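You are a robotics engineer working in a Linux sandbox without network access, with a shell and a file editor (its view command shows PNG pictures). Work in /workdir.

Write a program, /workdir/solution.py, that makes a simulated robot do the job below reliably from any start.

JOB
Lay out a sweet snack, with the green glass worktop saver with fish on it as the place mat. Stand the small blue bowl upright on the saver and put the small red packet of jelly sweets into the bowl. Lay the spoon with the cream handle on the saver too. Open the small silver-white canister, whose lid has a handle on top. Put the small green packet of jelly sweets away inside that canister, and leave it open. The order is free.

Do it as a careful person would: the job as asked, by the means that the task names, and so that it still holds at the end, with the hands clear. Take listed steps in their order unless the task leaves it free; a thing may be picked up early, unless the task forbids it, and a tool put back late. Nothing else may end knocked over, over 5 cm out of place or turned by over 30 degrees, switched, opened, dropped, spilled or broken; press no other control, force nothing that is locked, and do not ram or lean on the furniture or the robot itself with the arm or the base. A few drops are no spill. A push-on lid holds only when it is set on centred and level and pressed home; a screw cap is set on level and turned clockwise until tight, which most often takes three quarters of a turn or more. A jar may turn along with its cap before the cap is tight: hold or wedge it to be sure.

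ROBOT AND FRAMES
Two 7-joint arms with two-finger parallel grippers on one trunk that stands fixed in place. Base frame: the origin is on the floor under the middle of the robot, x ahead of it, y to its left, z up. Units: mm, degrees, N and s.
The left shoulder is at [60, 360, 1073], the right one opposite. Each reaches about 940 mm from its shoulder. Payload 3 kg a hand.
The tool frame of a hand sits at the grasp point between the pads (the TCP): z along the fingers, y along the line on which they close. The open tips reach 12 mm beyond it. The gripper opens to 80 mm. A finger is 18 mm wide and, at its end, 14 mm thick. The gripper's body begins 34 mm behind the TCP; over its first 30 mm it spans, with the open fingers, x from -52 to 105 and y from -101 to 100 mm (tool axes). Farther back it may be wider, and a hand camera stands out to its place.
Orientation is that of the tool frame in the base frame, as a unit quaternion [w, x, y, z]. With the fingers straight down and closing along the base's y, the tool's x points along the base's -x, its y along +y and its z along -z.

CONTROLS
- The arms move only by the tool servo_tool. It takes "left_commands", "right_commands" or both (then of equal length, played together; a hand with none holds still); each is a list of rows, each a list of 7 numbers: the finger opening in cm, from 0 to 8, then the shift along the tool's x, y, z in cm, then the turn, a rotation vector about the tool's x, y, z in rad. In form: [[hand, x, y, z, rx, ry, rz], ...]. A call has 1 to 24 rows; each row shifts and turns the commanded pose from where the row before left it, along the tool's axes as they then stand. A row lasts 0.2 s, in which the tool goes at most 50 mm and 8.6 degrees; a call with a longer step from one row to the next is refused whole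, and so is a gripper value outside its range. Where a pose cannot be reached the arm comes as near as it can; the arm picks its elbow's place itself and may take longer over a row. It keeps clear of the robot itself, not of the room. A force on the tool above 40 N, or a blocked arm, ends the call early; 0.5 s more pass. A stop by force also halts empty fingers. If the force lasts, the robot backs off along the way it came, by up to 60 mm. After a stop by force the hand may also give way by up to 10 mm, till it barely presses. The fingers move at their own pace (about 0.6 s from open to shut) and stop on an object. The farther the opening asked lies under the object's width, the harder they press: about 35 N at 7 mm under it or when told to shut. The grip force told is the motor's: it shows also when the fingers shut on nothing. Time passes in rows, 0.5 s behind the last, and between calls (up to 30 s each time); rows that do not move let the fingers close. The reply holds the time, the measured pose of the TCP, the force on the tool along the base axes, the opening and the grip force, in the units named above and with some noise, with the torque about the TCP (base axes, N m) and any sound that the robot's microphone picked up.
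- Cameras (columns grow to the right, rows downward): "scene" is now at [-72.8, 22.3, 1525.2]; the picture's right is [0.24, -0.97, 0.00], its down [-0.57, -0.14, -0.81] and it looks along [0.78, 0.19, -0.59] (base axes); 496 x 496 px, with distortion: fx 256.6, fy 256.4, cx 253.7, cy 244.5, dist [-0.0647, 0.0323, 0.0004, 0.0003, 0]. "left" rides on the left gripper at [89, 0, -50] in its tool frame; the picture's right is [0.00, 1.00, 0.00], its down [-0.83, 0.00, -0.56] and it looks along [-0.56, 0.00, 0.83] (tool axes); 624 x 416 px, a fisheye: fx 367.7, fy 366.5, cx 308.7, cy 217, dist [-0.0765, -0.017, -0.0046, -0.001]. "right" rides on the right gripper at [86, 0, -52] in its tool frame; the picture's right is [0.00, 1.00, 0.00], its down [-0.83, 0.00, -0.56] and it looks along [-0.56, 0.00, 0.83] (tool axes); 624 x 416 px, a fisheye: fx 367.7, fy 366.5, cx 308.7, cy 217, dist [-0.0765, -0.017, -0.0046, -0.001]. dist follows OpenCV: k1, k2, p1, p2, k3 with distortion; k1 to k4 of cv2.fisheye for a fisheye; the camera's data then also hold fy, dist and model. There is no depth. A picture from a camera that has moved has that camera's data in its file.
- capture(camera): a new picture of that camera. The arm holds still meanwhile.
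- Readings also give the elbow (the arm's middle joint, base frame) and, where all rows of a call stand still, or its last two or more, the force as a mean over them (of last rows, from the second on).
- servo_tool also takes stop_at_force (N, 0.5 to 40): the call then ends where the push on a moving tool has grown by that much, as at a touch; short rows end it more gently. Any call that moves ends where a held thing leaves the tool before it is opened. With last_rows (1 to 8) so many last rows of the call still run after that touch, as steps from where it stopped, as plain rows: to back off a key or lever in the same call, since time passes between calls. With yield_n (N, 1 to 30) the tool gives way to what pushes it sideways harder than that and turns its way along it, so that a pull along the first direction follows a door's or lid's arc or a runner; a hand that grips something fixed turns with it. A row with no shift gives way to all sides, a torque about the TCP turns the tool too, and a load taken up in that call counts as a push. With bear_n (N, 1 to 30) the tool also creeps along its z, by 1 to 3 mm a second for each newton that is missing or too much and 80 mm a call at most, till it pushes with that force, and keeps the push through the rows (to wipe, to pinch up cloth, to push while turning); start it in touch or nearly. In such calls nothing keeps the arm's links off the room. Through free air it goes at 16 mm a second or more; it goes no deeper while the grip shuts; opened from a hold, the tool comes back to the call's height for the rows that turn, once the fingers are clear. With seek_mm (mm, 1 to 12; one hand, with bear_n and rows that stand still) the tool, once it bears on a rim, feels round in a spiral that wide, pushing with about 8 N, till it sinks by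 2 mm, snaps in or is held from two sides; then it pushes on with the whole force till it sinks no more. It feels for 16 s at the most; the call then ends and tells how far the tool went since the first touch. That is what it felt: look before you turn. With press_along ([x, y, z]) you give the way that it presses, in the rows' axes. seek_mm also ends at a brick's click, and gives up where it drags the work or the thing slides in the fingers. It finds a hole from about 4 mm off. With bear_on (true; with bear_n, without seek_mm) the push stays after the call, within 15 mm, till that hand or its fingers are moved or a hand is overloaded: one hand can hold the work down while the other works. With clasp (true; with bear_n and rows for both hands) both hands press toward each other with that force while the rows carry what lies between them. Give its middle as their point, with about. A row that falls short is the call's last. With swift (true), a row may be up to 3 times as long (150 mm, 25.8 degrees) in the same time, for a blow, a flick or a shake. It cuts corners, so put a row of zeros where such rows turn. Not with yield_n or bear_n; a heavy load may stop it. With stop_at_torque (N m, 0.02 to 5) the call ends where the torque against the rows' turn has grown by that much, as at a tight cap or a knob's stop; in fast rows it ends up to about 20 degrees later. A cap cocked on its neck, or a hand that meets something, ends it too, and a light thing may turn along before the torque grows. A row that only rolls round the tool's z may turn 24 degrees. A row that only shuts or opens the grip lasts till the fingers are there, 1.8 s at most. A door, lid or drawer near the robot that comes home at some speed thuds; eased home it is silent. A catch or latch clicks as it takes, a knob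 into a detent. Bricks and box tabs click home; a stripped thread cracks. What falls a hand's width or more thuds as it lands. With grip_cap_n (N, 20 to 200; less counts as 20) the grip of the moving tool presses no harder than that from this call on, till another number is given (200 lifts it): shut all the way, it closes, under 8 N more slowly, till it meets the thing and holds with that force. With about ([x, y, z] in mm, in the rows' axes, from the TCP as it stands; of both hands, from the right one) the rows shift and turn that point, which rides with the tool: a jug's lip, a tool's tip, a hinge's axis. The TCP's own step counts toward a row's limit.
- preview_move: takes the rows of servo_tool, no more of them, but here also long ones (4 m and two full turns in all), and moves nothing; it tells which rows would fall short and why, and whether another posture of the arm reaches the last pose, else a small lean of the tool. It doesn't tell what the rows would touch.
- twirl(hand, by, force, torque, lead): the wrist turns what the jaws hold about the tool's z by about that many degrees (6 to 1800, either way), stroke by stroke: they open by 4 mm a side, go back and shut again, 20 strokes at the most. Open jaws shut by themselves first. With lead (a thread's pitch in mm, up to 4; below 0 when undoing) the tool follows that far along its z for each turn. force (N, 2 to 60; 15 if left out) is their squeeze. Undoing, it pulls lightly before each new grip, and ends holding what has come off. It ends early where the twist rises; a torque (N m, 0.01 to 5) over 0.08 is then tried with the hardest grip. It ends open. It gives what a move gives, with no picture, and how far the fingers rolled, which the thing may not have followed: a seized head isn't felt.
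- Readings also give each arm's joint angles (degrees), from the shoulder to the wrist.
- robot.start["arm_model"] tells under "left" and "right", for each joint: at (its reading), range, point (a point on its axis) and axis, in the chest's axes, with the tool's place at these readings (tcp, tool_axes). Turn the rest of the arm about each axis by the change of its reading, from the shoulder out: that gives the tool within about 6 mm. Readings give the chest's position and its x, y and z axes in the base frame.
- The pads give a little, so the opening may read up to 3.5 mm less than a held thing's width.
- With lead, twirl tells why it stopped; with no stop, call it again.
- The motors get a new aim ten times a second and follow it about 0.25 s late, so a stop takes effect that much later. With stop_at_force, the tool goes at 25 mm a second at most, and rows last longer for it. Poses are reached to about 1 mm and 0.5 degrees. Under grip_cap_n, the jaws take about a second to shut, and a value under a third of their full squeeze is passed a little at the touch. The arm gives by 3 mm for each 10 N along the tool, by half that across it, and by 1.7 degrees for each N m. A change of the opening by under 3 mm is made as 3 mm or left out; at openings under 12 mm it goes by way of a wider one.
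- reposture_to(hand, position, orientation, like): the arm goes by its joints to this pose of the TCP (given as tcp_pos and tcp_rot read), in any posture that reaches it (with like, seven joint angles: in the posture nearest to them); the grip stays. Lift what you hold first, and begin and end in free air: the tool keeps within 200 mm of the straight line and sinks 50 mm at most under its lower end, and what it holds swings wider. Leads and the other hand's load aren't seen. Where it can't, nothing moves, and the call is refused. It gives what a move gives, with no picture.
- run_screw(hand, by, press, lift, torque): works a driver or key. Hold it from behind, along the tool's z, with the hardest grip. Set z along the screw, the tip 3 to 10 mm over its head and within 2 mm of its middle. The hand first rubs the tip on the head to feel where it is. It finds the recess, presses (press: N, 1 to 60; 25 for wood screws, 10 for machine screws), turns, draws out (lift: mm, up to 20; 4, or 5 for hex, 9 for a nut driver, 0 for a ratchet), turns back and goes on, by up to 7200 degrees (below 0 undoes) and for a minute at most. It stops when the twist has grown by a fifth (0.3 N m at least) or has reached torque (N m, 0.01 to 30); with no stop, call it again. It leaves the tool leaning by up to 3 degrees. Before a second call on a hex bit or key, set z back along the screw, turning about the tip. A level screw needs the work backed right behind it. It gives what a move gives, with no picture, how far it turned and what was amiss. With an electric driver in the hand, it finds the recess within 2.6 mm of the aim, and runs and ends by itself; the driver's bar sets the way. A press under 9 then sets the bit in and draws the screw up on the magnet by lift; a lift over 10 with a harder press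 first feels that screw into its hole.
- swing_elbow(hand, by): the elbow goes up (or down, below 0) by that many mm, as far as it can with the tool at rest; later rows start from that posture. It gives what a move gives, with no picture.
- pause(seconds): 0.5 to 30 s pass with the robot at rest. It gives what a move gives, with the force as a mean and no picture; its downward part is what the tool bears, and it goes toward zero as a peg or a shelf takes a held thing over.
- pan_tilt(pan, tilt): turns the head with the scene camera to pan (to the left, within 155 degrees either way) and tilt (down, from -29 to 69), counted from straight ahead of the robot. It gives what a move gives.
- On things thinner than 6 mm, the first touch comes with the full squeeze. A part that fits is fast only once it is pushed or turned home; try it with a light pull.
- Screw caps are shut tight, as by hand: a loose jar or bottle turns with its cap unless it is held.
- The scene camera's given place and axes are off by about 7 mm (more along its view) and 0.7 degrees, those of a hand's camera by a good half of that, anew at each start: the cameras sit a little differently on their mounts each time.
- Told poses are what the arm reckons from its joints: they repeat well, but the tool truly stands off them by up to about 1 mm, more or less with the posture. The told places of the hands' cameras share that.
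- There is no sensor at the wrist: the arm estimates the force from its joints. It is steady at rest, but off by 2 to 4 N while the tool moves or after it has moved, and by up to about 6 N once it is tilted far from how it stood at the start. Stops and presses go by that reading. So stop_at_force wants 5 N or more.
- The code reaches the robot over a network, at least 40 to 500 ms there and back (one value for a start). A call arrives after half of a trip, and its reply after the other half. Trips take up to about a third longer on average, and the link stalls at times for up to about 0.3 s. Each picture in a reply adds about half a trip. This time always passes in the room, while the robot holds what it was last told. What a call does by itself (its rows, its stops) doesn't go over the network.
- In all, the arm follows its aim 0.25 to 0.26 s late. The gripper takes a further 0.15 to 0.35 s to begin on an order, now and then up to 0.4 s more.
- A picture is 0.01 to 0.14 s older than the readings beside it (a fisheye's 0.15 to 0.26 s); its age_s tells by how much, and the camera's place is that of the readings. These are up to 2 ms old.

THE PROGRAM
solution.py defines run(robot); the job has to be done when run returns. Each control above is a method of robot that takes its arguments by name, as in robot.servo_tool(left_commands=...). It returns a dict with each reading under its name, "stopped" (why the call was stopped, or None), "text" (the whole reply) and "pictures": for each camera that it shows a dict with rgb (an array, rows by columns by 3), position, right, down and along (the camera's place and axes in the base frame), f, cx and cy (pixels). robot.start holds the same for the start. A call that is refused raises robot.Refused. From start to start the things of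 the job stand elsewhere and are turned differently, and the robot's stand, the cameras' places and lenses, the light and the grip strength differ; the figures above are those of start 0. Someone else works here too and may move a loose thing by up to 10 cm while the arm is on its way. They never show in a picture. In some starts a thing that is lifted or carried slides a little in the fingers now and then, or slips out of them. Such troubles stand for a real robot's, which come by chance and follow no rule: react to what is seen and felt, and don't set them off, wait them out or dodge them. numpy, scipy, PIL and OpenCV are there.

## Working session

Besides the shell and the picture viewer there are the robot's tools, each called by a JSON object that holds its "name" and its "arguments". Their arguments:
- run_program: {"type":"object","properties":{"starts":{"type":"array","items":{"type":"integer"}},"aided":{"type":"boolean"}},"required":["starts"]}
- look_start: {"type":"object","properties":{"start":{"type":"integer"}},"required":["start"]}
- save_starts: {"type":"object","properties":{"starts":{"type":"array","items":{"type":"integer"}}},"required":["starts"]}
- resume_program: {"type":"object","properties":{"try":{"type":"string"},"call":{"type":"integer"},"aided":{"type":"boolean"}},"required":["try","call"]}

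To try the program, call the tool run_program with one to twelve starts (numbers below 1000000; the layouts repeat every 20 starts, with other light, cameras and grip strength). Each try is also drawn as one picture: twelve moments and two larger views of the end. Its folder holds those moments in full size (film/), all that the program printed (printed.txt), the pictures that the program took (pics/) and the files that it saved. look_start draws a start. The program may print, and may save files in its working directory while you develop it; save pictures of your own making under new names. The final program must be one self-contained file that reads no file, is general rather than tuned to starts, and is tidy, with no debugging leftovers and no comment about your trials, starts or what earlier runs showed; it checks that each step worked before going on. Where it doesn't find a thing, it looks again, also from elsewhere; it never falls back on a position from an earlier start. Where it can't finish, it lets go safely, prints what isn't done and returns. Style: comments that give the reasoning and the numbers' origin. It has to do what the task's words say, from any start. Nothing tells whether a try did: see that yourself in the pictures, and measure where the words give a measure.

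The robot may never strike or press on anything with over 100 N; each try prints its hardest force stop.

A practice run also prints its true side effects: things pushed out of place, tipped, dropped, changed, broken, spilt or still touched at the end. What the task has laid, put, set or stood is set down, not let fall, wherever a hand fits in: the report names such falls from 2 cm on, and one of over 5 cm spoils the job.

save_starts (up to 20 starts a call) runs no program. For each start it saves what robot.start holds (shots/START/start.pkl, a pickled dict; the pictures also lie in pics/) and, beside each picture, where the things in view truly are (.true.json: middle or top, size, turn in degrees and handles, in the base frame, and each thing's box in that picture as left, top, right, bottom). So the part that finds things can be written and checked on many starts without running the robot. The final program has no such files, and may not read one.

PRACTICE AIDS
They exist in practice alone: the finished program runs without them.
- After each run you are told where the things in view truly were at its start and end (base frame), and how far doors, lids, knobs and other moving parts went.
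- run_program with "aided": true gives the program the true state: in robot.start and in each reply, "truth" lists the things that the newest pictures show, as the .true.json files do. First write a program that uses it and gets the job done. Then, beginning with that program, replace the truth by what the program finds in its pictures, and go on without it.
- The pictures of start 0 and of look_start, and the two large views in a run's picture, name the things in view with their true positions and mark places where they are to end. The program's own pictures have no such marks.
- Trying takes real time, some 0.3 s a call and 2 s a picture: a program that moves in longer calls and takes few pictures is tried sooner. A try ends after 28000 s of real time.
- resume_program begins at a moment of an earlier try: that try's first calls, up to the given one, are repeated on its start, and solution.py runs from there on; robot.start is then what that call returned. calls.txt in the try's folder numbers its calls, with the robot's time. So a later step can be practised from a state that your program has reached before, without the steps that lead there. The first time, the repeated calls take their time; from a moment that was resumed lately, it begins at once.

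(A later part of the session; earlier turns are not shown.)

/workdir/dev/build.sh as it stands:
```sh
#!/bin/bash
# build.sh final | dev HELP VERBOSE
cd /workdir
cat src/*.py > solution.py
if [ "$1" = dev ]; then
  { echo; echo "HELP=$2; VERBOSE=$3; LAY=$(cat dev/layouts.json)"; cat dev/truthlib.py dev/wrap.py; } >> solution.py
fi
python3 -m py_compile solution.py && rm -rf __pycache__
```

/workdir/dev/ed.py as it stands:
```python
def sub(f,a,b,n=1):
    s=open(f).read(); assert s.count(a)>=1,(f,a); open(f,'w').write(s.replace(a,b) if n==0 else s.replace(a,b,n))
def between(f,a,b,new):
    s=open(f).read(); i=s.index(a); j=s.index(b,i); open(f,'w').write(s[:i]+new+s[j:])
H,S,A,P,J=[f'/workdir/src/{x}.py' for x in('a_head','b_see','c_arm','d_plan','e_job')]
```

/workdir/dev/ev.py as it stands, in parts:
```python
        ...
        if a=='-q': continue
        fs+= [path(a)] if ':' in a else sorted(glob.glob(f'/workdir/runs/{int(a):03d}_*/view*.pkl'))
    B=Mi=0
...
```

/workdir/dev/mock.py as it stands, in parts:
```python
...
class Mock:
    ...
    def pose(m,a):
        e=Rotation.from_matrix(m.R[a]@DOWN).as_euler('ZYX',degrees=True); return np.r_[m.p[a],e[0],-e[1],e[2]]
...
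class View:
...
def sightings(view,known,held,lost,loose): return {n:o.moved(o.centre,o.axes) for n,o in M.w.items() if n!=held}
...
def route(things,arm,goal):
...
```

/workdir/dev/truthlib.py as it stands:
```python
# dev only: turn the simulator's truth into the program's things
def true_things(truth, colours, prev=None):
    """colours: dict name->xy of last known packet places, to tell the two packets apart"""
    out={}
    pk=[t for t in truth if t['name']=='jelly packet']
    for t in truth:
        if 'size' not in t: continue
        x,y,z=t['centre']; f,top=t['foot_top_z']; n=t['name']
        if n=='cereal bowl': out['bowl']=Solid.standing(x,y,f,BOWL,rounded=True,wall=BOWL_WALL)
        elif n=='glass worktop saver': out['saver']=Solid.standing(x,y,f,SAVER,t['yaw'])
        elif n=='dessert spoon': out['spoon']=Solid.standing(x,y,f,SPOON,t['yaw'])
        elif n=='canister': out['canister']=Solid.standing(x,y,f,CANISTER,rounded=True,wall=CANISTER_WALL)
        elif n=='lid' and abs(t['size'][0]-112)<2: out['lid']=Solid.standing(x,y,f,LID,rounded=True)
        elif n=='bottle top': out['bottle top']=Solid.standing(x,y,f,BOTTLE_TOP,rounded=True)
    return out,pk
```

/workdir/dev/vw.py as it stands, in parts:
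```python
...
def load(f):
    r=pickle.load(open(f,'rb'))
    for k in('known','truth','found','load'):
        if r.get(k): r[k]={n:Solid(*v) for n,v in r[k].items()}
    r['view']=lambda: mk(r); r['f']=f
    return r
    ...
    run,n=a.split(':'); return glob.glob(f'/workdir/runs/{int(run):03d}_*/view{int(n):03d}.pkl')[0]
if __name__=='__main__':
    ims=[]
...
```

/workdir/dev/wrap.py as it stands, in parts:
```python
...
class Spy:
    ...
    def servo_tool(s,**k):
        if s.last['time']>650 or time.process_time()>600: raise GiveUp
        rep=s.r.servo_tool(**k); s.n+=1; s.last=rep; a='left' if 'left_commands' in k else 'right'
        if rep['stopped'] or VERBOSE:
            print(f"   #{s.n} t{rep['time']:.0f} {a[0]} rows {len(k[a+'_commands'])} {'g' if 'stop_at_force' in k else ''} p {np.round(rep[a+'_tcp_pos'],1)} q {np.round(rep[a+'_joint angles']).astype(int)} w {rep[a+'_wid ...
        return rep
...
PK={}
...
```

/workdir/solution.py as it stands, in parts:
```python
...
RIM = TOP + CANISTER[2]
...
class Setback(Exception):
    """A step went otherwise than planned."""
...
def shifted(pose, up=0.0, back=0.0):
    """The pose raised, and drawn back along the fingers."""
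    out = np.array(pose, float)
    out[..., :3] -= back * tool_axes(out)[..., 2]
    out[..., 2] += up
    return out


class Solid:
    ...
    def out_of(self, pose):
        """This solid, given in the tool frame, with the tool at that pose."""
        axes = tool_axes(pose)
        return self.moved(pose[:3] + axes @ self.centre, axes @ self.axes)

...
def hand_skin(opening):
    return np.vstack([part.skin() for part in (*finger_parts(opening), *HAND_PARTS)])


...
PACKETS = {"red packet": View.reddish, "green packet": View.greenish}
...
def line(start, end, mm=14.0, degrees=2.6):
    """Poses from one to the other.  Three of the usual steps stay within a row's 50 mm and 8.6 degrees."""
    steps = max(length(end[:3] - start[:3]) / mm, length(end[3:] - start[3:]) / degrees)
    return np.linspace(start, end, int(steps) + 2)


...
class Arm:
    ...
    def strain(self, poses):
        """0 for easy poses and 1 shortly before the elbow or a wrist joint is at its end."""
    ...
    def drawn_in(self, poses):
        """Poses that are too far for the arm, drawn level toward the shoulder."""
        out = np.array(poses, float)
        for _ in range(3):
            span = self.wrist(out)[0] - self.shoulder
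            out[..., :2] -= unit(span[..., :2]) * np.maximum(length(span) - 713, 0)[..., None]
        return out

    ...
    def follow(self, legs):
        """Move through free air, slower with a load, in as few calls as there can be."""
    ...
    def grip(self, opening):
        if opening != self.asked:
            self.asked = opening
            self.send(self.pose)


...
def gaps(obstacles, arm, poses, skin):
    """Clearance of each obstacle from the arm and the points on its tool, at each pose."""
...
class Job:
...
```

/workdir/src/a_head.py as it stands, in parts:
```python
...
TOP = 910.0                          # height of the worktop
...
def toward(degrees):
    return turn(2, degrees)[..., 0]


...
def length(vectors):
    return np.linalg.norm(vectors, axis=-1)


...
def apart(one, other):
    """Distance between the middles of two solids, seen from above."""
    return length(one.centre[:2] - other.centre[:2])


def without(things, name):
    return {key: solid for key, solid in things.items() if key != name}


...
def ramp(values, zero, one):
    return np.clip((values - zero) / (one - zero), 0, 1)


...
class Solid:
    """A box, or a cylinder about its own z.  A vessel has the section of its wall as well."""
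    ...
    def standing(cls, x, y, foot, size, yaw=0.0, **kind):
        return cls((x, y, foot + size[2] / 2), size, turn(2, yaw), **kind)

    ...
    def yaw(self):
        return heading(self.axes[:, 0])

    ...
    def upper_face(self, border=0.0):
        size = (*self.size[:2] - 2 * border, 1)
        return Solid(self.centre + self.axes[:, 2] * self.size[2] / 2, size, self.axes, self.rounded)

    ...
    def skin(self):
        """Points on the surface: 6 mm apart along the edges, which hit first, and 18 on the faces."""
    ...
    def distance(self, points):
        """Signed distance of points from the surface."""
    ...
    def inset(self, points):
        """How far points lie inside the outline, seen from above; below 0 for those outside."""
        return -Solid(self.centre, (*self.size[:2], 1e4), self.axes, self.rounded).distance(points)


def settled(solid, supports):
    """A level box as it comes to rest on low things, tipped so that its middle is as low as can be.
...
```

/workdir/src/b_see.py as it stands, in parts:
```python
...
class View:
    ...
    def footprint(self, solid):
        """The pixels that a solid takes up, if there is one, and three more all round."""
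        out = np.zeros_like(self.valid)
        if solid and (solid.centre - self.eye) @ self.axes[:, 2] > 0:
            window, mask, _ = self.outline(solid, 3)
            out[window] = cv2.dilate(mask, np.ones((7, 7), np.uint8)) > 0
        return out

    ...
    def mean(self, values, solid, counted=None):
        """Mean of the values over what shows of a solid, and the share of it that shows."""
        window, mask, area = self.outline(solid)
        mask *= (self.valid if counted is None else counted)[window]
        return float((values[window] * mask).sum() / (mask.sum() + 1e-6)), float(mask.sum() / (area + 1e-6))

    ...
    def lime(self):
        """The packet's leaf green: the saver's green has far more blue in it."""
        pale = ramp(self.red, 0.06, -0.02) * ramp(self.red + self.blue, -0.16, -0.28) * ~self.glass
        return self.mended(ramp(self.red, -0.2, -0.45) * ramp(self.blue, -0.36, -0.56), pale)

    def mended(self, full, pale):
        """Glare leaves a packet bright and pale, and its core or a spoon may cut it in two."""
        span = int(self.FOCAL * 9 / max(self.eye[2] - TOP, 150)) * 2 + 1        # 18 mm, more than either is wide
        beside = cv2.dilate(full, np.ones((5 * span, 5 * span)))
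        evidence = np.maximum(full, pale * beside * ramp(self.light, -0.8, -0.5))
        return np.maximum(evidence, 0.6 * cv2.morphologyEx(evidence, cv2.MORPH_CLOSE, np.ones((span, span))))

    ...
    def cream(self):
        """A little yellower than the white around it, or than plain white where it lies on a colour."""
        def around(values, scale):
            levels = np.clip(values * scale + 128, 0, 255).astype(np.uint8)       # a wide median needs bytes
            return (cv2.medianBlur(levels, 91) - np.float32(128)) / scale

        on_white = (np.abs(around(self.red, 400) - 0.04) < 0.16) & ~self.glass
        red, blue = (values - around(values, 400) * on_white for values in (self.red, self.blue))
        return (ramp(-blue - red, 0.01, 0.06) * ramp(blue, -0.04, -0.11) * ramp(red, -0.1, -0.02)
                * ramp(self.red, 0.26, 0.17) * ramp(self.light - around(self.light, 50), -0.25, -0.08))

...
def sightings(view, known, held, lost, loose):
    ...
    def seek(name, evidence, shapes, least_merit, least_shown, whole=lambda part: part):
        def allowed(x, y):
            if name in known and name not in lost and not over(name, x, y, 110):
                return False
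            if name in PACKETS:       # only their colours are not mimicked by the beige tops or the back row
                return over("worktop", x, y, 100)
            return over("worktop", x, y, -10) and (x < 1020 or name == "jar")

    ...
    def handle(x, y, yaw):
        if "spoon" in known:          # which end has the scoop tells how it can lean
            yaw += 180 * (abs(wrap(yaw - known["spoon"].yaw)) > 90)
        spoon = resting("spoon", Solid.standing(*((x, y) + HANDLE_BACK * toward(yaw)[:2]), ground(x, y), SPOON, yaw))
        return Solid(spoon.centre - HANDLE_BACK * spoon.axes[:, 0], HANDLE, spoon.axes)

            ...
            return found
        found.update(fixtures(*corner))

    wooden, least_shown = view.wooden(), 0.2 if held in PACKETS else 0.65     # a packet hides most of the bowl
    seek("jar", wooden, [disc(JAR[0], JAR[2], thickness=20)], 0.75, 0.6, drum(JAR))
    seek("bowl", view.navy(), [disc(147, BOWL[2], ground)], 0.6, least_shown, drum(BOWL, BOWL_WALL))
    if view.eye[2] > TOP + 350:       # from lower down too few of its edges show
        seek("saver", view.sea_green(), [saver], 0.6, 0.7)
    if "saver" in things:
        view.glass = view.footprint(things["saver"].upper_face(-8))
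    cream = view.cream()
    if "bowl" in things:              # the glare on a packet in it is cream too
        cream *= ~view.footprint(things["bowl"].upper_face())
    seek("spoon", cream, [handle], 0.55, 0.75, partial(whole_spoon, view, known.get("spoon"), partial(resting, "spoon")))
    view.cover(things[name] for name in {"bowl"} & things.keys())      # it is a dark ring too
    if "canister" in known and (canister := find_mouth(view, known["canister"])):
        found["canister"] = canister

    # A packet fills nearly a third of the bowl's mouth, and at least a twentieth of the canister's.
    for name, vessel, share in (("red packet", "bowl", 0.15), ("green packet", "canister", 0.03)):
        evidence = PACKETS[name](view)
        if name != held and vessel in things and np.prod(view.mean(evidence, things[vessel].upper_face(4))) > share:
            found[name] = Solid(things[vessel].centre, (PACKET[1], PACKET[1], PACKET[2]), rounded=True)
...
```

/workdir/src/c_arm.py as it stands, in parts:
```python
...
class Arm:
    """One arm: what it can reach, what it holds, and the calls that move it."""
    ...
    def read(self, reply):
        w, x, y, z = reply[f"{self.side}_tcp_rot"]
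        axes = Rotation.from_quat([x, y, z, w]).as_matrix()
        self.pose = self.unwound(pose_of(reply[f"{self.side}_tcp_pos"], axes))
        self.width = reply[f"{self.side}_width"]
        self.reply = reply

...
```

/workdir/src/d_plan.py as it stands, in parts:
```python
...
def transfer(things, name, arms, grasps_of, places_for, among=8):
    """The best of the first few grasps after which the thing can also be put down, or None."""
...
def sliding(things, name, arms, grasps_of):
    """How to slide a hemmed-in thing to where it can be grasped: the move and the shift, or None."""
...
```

View /workdir/v/a.png

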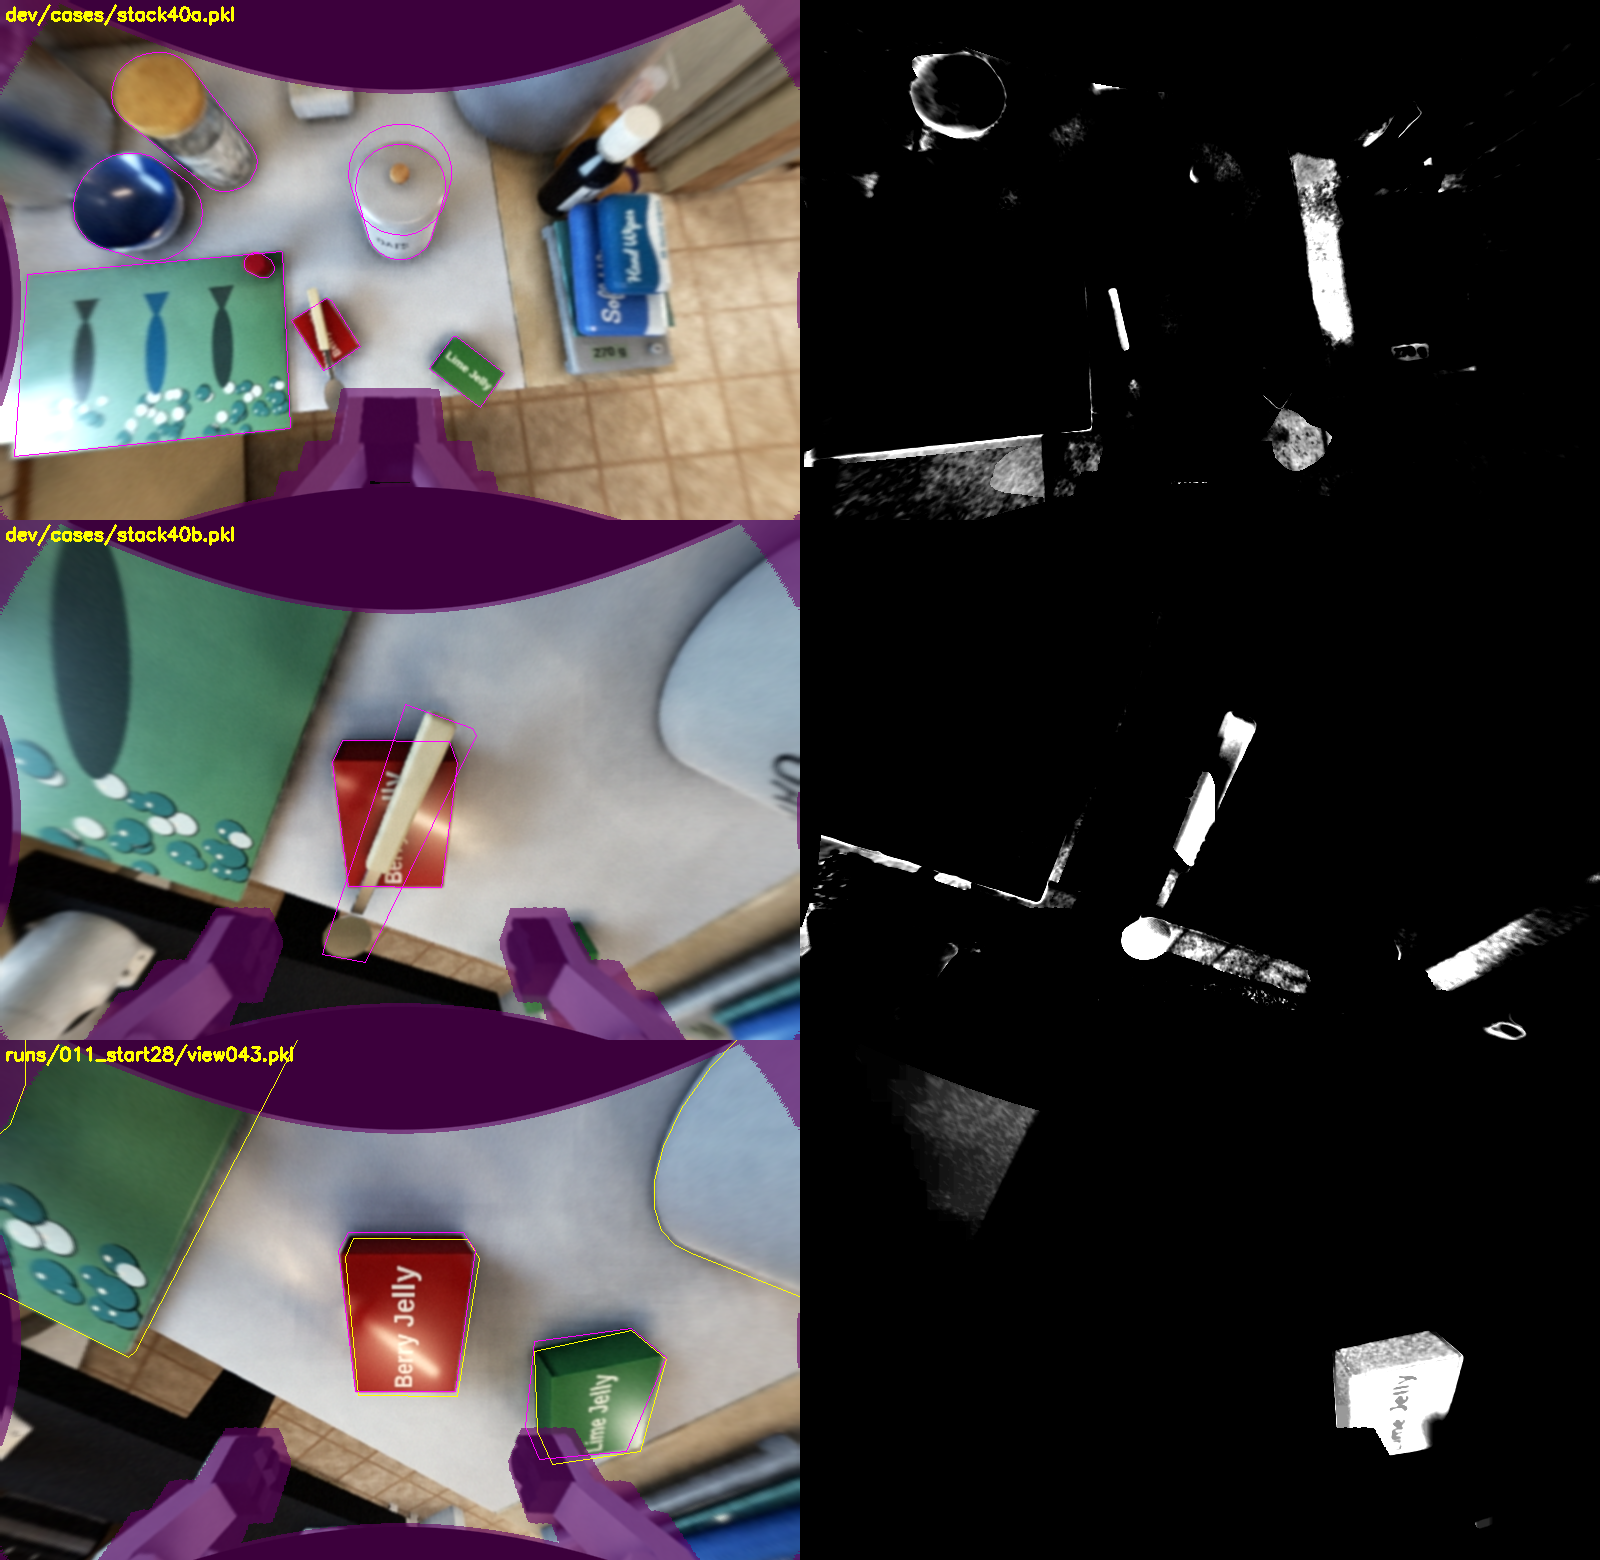

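```bash
cd /workdir; cat > /tmp/e.py <<'EOF'
exec(open('/workdir/dev/ed.py').read())
sub(S,'''        on_white = (np.abs(around(self.red, 400) - 0.04) < 0.16) & ~self.glass
        red, blue = (values - around(values, 400) * on_white for values in (self.red, self.blue))
''','''        whitish = (np.abs(self.red - 0.12) < 0.25) & ~self.glass
        red, blue = (values - around(values * whitish, 400) for values in (self.red, self.blue))
''')
sub(S,''' * ramp(self.red + self.blue, -0.16, -0.28) * ~self.glass
''',''' * ramp(self.red + self.blue, -0.16, -0.28)
''')
sub(S,'''        beside = cv2.dilate(full, np.ones((5 * span, 5 * span)))
''','''        beside = cv2.dilate(full, np.ones((5 * span, 5 * span)))
        beside *= cv2.dilate(self.glass.astype(np.uint8), np.ones((span, span))) == 0       # the saver is pale green
''')
sub(S,'''    if "saver" in things:
        view.glass = view.footprint(things["saver"].upper_face(-8))
''','''    view.glass = view.footprint(things.get("saver"))
''')
sub(S,'''    seek("spoon", cream, [handle], 0.55, 0.75, partial(whole_spoon, view, known.get("spoon"), partial(resting, "spoon")))
''','''    spoon_to = partial(whole_spoon, view, known.get("spoon"), partial(resting, "spoon"))
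    seek("spoon", cream, [handle], 0.55, 0.75, spoon_to)
''')
EOF
python3 /tmp/e.py; python3 - <<'EOF'
exec(open('/workdir/dev/vw.py').read().split("if __name__")[0])
_w=whole_spoon
def whole_spoon(view,last,resting,handle):
    s=_w(view,last,resting,handle); print('  handle',handle.centre,handle.axes[2],'->',s and s.centre); return s
_f=View.fit
def fit(self,e,b,shape,*a):
    r=_f(self,e,b,shape,*a)
    if r.solid.size[0]==88: print('  fit',r.solid.centre,r.solid.yaw.round(),r.solid.axes[2],r.gain,r.merit,r.shown)
    return r
View.fit=fit
for n in 'abc':
    r=load(f'dev/cases/stack40{n}.pkl'); t=time.time(); f=sightings(r['view'](),r['known'],None,set(),{'spoon'})
    print(n,time.time()-t,{k:(s.centre.round(),s.yaw.round(),s.axes[2].round(2)) for k,s in f.items() if k in('spoon','red packet')})
EOF
```

```text
  fit [668.93  78.51 944.5 ] -172.0 [0. 0. 1.] 526.8226609230042 0.9714057202916593 0.8670406937599182
  fit [675.43  76.78 953.2 ] 101.0 [-0.23  0.    0.97] 60.47159957885742 0.5988258570432663 0.23818300664424896
  handle [668.93  78.51 944.5 ] [0. 0. 1.] -> [622.84  72.31 944.5 ]
a 1.5969147682189941 {'spoon': (array([623.,  72., 945.]), -172.0, array([0., 0., 1.])), 'red packet': (array([648.,  73., 925.]), 28.0, array([0., 0., 1.]))}
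  fit [670.24  74.5  944.5 ] -171.0 [0. 0. 1.] 3524.190437078476 0.9103523910045623 0.975784957408905
  fit [670.03  74.25 944.5 ] -170.0 [0. 0. 1.] 3519.212795972824 0.9093826793134212 0.9697332382202148
  handle [670.24  74.5  944.5 ] [0. 0. 1.] -> [624.36  66.94 944.5 ]
b 1.0440723896026611 {'spoon': (array([624.,  67., 945.]), -171.0, array([0., 0., 1.])), 'red packet': (array([649.,  69., 925.]), 28.0, array([0., 0., 1.]))}
  fit [557.58  68.31 914.5 ] 180.0 [0. 0. 1.] -249.84469985961914 0.21687312126159664 0.9193314909934998
  fit [669.11  77.82 944.5 ] -171.0 [0. 0. 1.] 502.4401092529297 0.9729192320606671 0.956132173538208
  fit [669.13  77.83 944.5 ] -172.0 [0. 0. 1.] 502.4129407405853 0.9729935048846527 0.955935537815094
  fit [668.95  77.86 944.5 ] -172.0 [0. 0. 1.] 502.53845167160034 0.9729926545522175 0.9560853838920593
  handle [668.95  77.86 944.5 ] [0. 0. 1.] -> [622.96  71.   944.5 ]
c 1.843665361404419 {'spoon': (array([623.,  71., 945.]), -172.0, array([0., 0., 1.])), 'red packet': (array([648.,  72., 925.]), 29.0, array([0., 0., 1.]))}
```

```bash
cd /workdir; python3 dev/ev.py 10 11 -q > /tmp/ev1.txt 2>&1; grep -E "!!|\?\?|views|spoon" /tmp/ev1.txt; python3 dev/pk.py 10 11
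```

```text
010:087 z1281 : [spoon missed 1.0]
010:095 z998 green packet: [spoon missed 0.9] | [bottl missed 1.0]
010:102 z1280 : [spoon missed 1.0]
010:119 z1281 : [spoon missed 1.0]
010:134 z1281 : [spoon missed 1.0]
010:136 z1279 : [spoon missed 1.0]
010:062 z1279 : [spoon missed 1.0]
010:072 z1280 : [spoon missed 1.0]
010:116 z1280 : [spoon missed 1.0]
010:133 z1280 : [spoon missed 1.0]
010:148 z1279 : [spoon missed 1.0]
010:150 z1281 : [spoon missed 1.0]
010:009 z1281 : [spoon missed 1.0]
010:013 z1279 : [spoon missed 1.0]
010:104 z990 : [spoon missed 0.8]
010:044 z1041 : [spoon missed 0.9] | [bottl missed 0.9]
010:095 z1281 : spoon!! -66,-23 -178d
011:046 z1014 red packet: [spoon missed 1.0] | [bottl missed 0.8]
011:098 z1280 : [spoon missed 1.0]
011:133 z1280 : [spoon missed 1.0]
011:080 z999 green packet: [saver missed 0.9] | [bowl missed 1.0] | [spoon missed 1.0] | [red p missed 1.0] | [bottl missed 1.0]
011:085 z1280 : [spoon missed 1.0]
011:101 z1280 : [spoon missed 1.0]
011:103 z1280 : [spoon missed 1.0]
011:013 z1279 : [bowl missed 1.0] | [spoon missed 1.0] | [red p missed 1.0] | [green missed 1.0] | [lid missed 1.0] | [canis missed 1.0] | [bottl missed 1.0]
011:044 z1041 : [spoon missed 0.9]
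011:075 z1019 : green!! -7,6,z15 -35d
011:114 z998 green packet: [spoon missed 0.8]
011:137 z1280 : [spoon missed 1.0]
011:140 z1081 : [saver missed 0.8] | [spoon missed 0.9] | [red p missed 1.0]
011:154 z1150 green packet: bowl!! 10,-12
011:162 z1279 : [spoon missed 1.0]
011:164 z1280 : [spoon missed 1.0]
011:072 z1280 : [spoon missed 1.0]
011:088 z1280 : [spoon missed 1.0]
011:103 z1281 : [spoon missed 1.0]
011:105 z1281 : [spoon missed 1.0]
011:023 z1279 : [spoon missed 1.0]
011:025 z1280 : [spoon missed 1.0] | [bottl missed 1.0]
011:030 z1041 : jar?? at [1005  178  985]
011:083 z1280 : [spoon missed 1.0]
011:098 z1280 : [spoon missed 1.0]
011:107 z1150 green packet: [saver missed 0.8] | [spoon missed 1.0]
011:115 z1280 : [spoon missed 1.0]
011:117 z1280 : [bowl missed 0.9] | [spoon missed 1.0]
011:016 z1281 : [spoon missed 1.0]
011:080 z1280 : [spoon missed 0.8]
011:124 z1148 : [spoon missed 1.0]
011:152 z1281 : [spoon missed 0.8]
011:154 z1280 : [spoon missed 0.8]
011:025 z1041 : [spoon missed 1.0]
011:083 z998 green packet: bottl!! 24,25,z-6
011:026 z1041 : [spoon missed 0.9]
011:007 z1280 : [saver missed 1.0] | [bowl missed 1.0] | [spoon missed 1.0] | [green missed 1.0] | [bottl missed 1.0]
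011:011 z1279 : [saver missed 1.0] | [bowl missed 1.0] | [spoon missed 1.0] | [green missed 1.0] | [bottl missed 1.0]
views 492 bad 4 missed 184
0 230 n 91 missed 0 err pct [1.63 2.98 3.85 4.7 ] yaw [0.25 0.85 1.16 1.35]
230 2000 n 224 missed 28 err pct [ 2.94  6.48  8.29 17.8 ] yaw [ 0.37  1.21  2.09 34.69]
011_start27/view075.pkl green packet [326.46   1.01  17.8   34.69]
011_start28/view043.pkl red packet [170.58   1.01   4.07   0.66]
011_start34/view050.pkl red packet [202.57   1.01   4.7    0.39]
```

```bash
cd /workdir; cat > /tmp/e.py <<'EOF'
exec(open('/workdir/dev/ed.py').read())
sub(S,'''        def allowed(x, y):
''','''        def allowed(x, y):
            if length(view.eye[:2] - (x, y)) > 1.7 * (view.eye[2] - TOP):     # under 30 degrees, all is sheen
                return False
''')
EOF
python3 /tmp/e.py; cat > dev/sp.py <<'EOF'
import sys,glob
src=sys.argv[1]
exec(open('/workdir/dev/vw.py').read().split("if __name__")[0].replace('/workdir/src/',f'/workdir/{src}/'))
def one(f):
    r=load(f); t=(r['truth'] or {}).get('spoon')
    if r['held']=='spoon' or 'worktop' not in r['known'] and f[-7:-4]>'006': return None
    v=r['view'](); s=sightings(r['view'](),r['known'],r['held'],r.get('lost',set()),*([r.get('loose',set())] if sightings.__code__.co_argcount>4 else [])).get('spoon')
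    if t is None: return (f,-1,-1,s is not None and 'spoon' in r['known'] and apart(s,r['known']['spoon'])>20)
    return (f,length(t.centre-v.eye),v.mean(v.light,t)[1],None if s is None else length(s.centre-t.centre))
if __name__=='__main__':
    from multiprocessing import Pool
    fs=[f for a in sys.argv[2:] for f in sorted(glob.glob(f'/workdir/runs/{int(a):03d}_*/view*.pkl'))]
    with Pool(2) as p: R=[r for r in p.map(one,fs) if r]
    pickle.dump(R,open(f'/tmp/sp_{src.replace("/","_")}.pkl','wb'))
EOF
python3 dev/sp.py old/src_1500 10 11; python3 dev/sp.py src 10 11; python3 - <<'EOF'
import pickle
A=pickle.load(open('/tmp/sp_old_src_1500.pkl','rb')); B=pickle.load(open('/tmp/sp_src.pkl','rb'))
print(sum(a[1]>0 and a[3] is not None for a in A),sum(a[1]>0 and a[3] is not None for a in B))
for a,b in zip(A,B):
    if (a[3] is None)!=(b[3] is None) or b[3] is True or (a[3] and b[3] and abs(a[3]-b[3])>3): print(a[0][14:],round(a[1]),round(a[2],2),a[3],b[3])
EOF
```

```text
207 207
```

```bash
cd /workdir; cat dev/layouts.py | head -12; cat > dev/mocks.py <<'EOF'
exec(open('/workdir/dev/mock.py').read().split("if __name__=='__main__':\n    np.set")[0])
def stack(s,seed):
    rng=np.random.default_rng(seed); m=Mock(s); w=m.w; arms=[Arm(m,'left'),Arm(m,'right')]
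    name,base=[('spoon','red packet'),('spoon','green packet'),('red packet','green packet'),('red packet','bottle top'),('green packet','red packet'),('red packet','spoon')][seed%6]
    for _ in range(300):
        o=w[name]; c=w[base].centre+toward(rng.uniform(0,360))*rng.uniform(0,80)
        n=settled(Solid.standing(c[0],c[1],TOP,o.size,rng.uniform(0,360)),[x for x in without(w,name).values() if x.top<TOP+50])
        if n.centre[2]>TOP+o.size[2]/2+3 and w[base].distance(n.skin()).min()<2 and w['worktop'].inset(n.centre)>20 and all(w[k].distance(n.skin()).min()>2 for k in('canister','bowl','jar','scale')): break
    w[name]=n; t=time.time()
    g=partial(adapted,spoon_grasps if name=='spoon' else level_grasps,[])
    p=transfer(w,name,arms,g,aside,1)
    sl=None if p else sliding(w,name,arms,spoon_grasps if name=='spoon' else level_grasps)
    print(s,name,'on',base,n.centre.round(),'lean',round(np.degrees(np.arccos(n.axes[2,2]))),p and (p.arm.side,p.pose.round()),'slide' if sl else '' if p else 'NONE',round(time.time()-t),flush=True)
np.set_printoptions(suppress=True,linewidth=200,legacy='1.25')
for i in range(int(sys.argv[1]),int(sys.argv[2])): stack(i%20,i)
EOF
(timeout 500 python3 dev/mocks.py 0 30 > /tmp/m1.txt 2>&1 &) ; timeout 500 python3 dev/mocks.py 30 60 > /tmp/m2.txt 2>&1; sleep 20; cat /tmp/m1.txt /tmp/m2.txt
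```

```text
import pickle,json,sys,glob
import numpy as np
exec(''.join(open(f).read() for f in sorted(glob.glob('/workdir/src/*.py'))))
def truth(s):
    th={}
    for k in (s%20,s%20+20):
      for c in ['scene','left','right']:
        for t in json.load(open(f'/workdir/shots/{k}/pics/000_{c}.true.json'))['things']:
            th[(t['name'],tuple(t['centre']))]=t
    return list(th.values())
class Stub:
    def __init__(s,d): s.start=d
0 spoon on red packet [638.  54. 945.] lean 0 ('left', array([617.,  48., 954., 195.,  -0.,   0.]))  1
1 spoon on green packet [ 811. -282.  945.] lean 0 ('right', array([ 830., -292.,  957.,  -28.,   48.,   -0.]))  0
2 red packet on green packet [ 785. -245.  955.] lean 0 ('right', array([ 785., -245.,  961., -247.,   -0.,    0.]))  0
3 red packet on bottle top [816. 225. 957.] lean 31 None NONE 2
4 green packet on red packet [708. -76. 955.] lean 26 ('right', array([711., -76., 960.,  -4.,  12., -11.]))  0
5 red packet on spoon [623. -32. 934.] lean 0 ('right', array([ 623.,  -32.,  940., -222.,   -0.,    0.]))  0
6 spoon on red packet [ 692. -131.  945.] lean 0 ('right', array([ 707., -147.,  954., -227.,   -0.,    0.]))  1
7 spoon on green packet [ 692. -204.  945.] lean 0 ('right', array([ 657., -169.,  954., -226.,   -0.,    0.]))  0
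8 red packet on green packet [ 766. -181.  946.] lean 24 ('right', array([ 753., -171.,  960.,  -39.,    0.,   -0.]))  0
9 red packet on bottle top [728. 160. 951.] lean 31 ('left', array([754., 175., 957., 203.,  -0.,  31.]))  1
10 green packet on red packet [ 677. -218.  955.] lean 0 ('right', array([ 677., -218.,  961., -242.,   -0.,    0.]))  1
11 red packet on spoon [627.  40. 933.] lean 8 ('left', array([627.,  40., 939., 217.,   7.,  -5.]))  0
12 spoon on red packet [ 630. -126.  933.] lean 11 ('right', array([ 607., -182.,  956., -112.,   -1.,    0.]))  0
13 spoon on green packet [ 596. -230.  945.] lean 0 ('right', array([ 575., -223.,  954., -199.,   -0.,    0.]))  0
14 red packet on green packet [ 734. -148.  955.] lean 0 ('right', array([ 734., -148.,  961., -107.,   -0.,    0.]))  0
15 red packet on bottle top [804. 270. 949.] lean 30 None NONE 13
16 green packet on red packet [ 710. -298.  955.] lean 0 ('right', array([ 734., -281.,  961., -146.,   -0.,    0.]))  0
17 red packet on spoon [560. -16. 934.] lean 0 ('right', array([ 560.,  -16.,  940., -159.,   -0.,    0.]))  0
18 spoon on red packet [697.  59. 918.] lean 2 None slide 1
19 spoon on green packet [ 776. -156.  940.] lean 13 ('right', array([ 785., -178.,  944., -248.,   13.,   -0.]))  0
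0 red packet on green packet [570. -93. 955.] lean 0 ('right', array([ 570.,  -93.,  961., -136.,   -0.,    0.]))  0
1 red packet on bottle top [809.  54. 948.] lean 26 None NONE 3
2 green packet on red packet [ 811. -108.  955.] lean 0 ('right', array([ 786., -124.,  961., -148.,  -12.,    0.]))  0
3 red packet on spoon [581.  47. 934.] lean 10 ('left', array([580.,  47., 940., 227.,  -7.,   7.]))  0
4 spoon on red packet [654. -34. 945.] lean 0 ('right', array([ 674.,  -24.,  954., -153.,   -0.,    0.]))  0
5 spoon on green packet [ 710. -129.  945.] lean 0 ('right', array([ 705., -150.,  954., -102.,   -0.,    0.]))  0
6 red packet on green packet [ 595. -130.  955.] lean 0 ('right', array([ 595., -130.,  961., -156.,   -0.,    0.]))  0
7 red packet on bottle top [792.  54. 956.] lean 29 ('right', array([ 791.,   52.,  962., -139.,  -27.,  -11.]))  0
10 spoon on red packet [ 664. -179.  945.] lean 0 ('right', array([ 646., -191.,  954., -147.,   -0.,    0.]))  0
11 spoon on green packet [ 701. -183.  942.] lean 16 ('right', array([ 677., -189.,  948., -166.,    8.,    0.]))  0
12 red packet on green packet [ 867. -195.  945.] lean 31 None NONE 0
13 red packet on bottle top [757. 230. 949.] lean 22 ('left', array([755., 231., 955., 147., -22.,   0.]))  0
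14 green packet on red packet [ 920. -105.  942.] lean 26 None NONE 0
15 red packet on spoon [580. 133. 934.] lean 5 ('left', array([579., 133., 940., 157.,  -5.,  -2.]))  0
16 spoon on red packet [ 754. -255.  942.] lean 16 ('right', array([ 704., -215.,  934.,  -26.,   15.,   -3.]))  0
17 spoon on green packet [ 754. -229.  945.] lean 0 ('right', array([ 774., -236.,  954., -210.,   -0.,    0.]))  0
18 red packet on green packet [ 614. -178.  955.] lean 0 ('right', array([ 614., -178.,  961., -101.,   -0.,    0.]))  0
19 red packet on bottle top [757. 160. 951.] lean 31 ('left', array([755., 162., 957., 229.,  -0.,  31.]))  0
0 green packet on red packet [645.  15. 950.] lean 17 ('right', array([ 646.,   13.,  956., -200.,   11.,  -13.]))  0
1 red packet on spoon [658. -35. 930.] lean 7 ('right', array([ 658.,  -35.,  936., -135.,    7.,    0.]))  0
2 spoon on red packet [ 827. -155.  942.] lean 16 ('right', array([ 816., -141.,  959.,  -51.,    8.,    0.]))  0
3 spoon on green packet [636. -92. 945.] lean 0 ('right', array([ 614.,  -95.,  954., -173.,   -0.,    0.]))  0
4 red packet on green packet [787. -17. 955.] lean 0 ('right', array([787., -17., 961., -34.,  24.,   0.]))  0
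5 red packet on bottle top [715.  46. 948.] lean 26 ('left', array([713.,  45., 953.,  96.,   6., -26.]))  0
6 green packet on red packet [ 724. -127.  955.] lean 0 ('right', array([ 724., -127.,  961.,  -82.,   -0.,    0.]))  0
7 red packet on spoon [ 570. -137.  934.] lean 0 ('right', array([ 570., -137.,  940., -193.,   -0.,    0.]))  0
8 spoon on red packet [676.  53. 937.] lean 13 ('left', array([708.,  56., 957., 185.,  -1.,  -0.]))  0
9 spoon on green packet [ 566. -228.  940.] lean 13 ('right', array([ 581., -240.,  956., -219.,   -1.,    0.]))  0
10 red packet on green packet [ 853. -232.  942.] lean 26 ('right', array([ 825., -243.,  948.,  -18.,   24.,   26.]))  0
11 red packet on bottle top [823. 122. 957.] lean 31 None NONE 1
12 green packet on red packet [ 674. -200.  955.] lean 26 ('right', array([ 649., -197.,  972.,  -21.,   -1.,    7.]))  1
13 red packet on spoon [670.   5. 931.] lean 6 ('left', array([671.,   5., 937., 119.,   5.,   5.]))  0
14 spoon on red packet [857. -66. 936.] lean 13 None NONE 0
15 spoon on green packet [ 788. -153.  945.] lean 0 ('right', array([ 787., -131.,  954.,  -89.,   -0.,    0.]))  0
16 red packet on green packet [ 628. -172.  955.] lean 0 ('right', array([ 628., -172.,  961., -187.,   -0.,    0.]))  0
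17 red packet on bottle top [738.  81. 951.] lean 31 ('left', array([730.,  87., 957., 124.,   6., -31.]))  0
18 green packet on red packet [717.  91. 947.] lean 20 ('left', array([718.,  93., 953.,  88., -20.,   0.]))  0
19 red packet on spoon [577.  61. 932.] lean 8 ('left', array([577.,  61., 938., 222.,  -5.,  -7.]))  0
```

```bash
cd /workdir; sed -i "s/s.last\['time'\]>650 or time.process_time()>600/s.last['time']>900 or time.process_time()>700/" dev/wrap.py; cat > dev/drop.py <<'EOF'

# ======== practice rig: let things go over other things ========
_put=Job.put; DROPPED=set()
def put(self,arm,places_for,suits=bool):
    name=arm.holding; rng=np.random.default_rng(int(sum(SPY.start['left_tcp_pos'])*10)+len(DROPPED))
    bases={'spoon':['red packet','green packet'],'red packet':['green packet','green packet','bottle top','spoon'],'green packet':['lid'],'bowl':['spoon']}.get(name,[])
    if name not in DROPPED and bases and (name!='green packet' or places_for is in_canister) and (name!='bowl' or rng.random()<0.4):
        bases=[b for b in bases if b in self.things]
        for _ in range(60):
            b=bases[rng.integers(len(bases))]; base=self.things[b]; cur=arm.load.out_of(arm.pose)
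            xy=base.centre+toward(rng.uniform(0,360))*rng.uniform(5,70 if name in('spoon','bowl','green packet') else 45)
            pose=arm.pose.copy(); pose[:2]+=xy[:2]-cur.centre[:2]; pose[2]+=(RIM+20 if name=='green packet' else base.top+20)-cur.foot; pose[3]+=rng.uniform(-30,30)
            if arm.strain(pose)>0.9 or self.things['worktop'].inset(xy)<45 or gaps(without(self.things,name),arm,pose[None],np.vstack([hand_skin(80),arm.load.skin()])).min()<12: continue
            try: legs=route(self.things,arm,pose)
            except Setback: continue
            DROPPED.add(name); arm.follow(legs); print('DROP',name,'on',b,arm.load.out_of(arm.pose).centre.round(),base.centre.round())
            if name in PACKETS: PK[name]=arm.load.out_of(arm.pose).centre
            arm.holding=None; arm.grip(min(arm.width+30,80)); arm.follow([line(arm.pose,arm.drawn_in(shifted(arm.pose,up=40)))])
            raise Setback('dropped on purpose')
    _put(self,arm,places_for,suits)
Job.put=put
EOF
cat >> dev/build.sh <<'EOF'
EOF
sed -i 's|cat dev/truthlib.py dev/wrap.py; }|cat dev/truthlib.py dev/wrap.py; [ -n "$4" ] \&\& cat dev/$4.py; }|' dev/build.sh; dev/build.sh dev 0 0 drop; tail -5 solution.py; timeout 200 python3 dev/mock.py 0 3 | grep -v "^   "; cat dev/truthlib.py
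```

```text
            if name in PACKETS: PK[name]=arm.load.out_of(arm.pose).centre
            arm.holding=None; arm.grip(min(arm.width+30,80)); arm.follow([line(arm.pose,arm.drawn_in(shifted(arm.pose,up=40)))])
            raise Setback('dropped on purpose')
    _put(self,arm,places_for,suits)
Job.put=put
== 0 None unmet [] sim 209s calls 84 pics 21 cpu 15s takes 6
== 3 None unmet [] sim 196s calls 80 pics 21 cpu 16s takes 6
# dev only: turn the simulator's truth into the program's things
def true_things(truth, colours, prev=None):
    """colours: dict name->xy of last known packet places, to tell the two packets apart"""
    out={}
    pk=[t for t in truth if t['name']=='jelly packet']
    for t in truth:
        if 'size' not in t: continue
        x,y,z=t['centre']; f,top=t['foot_top_z']; n=t['name']
        if n=='cereal bowl': out['bowl']=Solid.standing(x,y,f,BOWL,rounded=True,wall=BOWL_WALL)
        elif n=='glass worktop saver': out['saver']=Solid.standing(x,y,f,SAVER,t['yaw'])
        elif n=='dessert spoon': out['spoon']=Solid.standing(x,y,f,SPOON,t['yaw'])
        elif n=='canister': out['canister']=Solid.standing(x,y,f,CANISTER,rounded=True,wall=CANISTER_WALL)
        elif n=='lid' and abs(t['size'][0]-112)<2: out['lid']=Solid.standing(x,y,f,LID,rounded=True)
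        elif n=='bottle top': out['bottle top']=Solid.standing(x,y,f,BOTTLE_TOP,rounded=True)
    return out,pk
```

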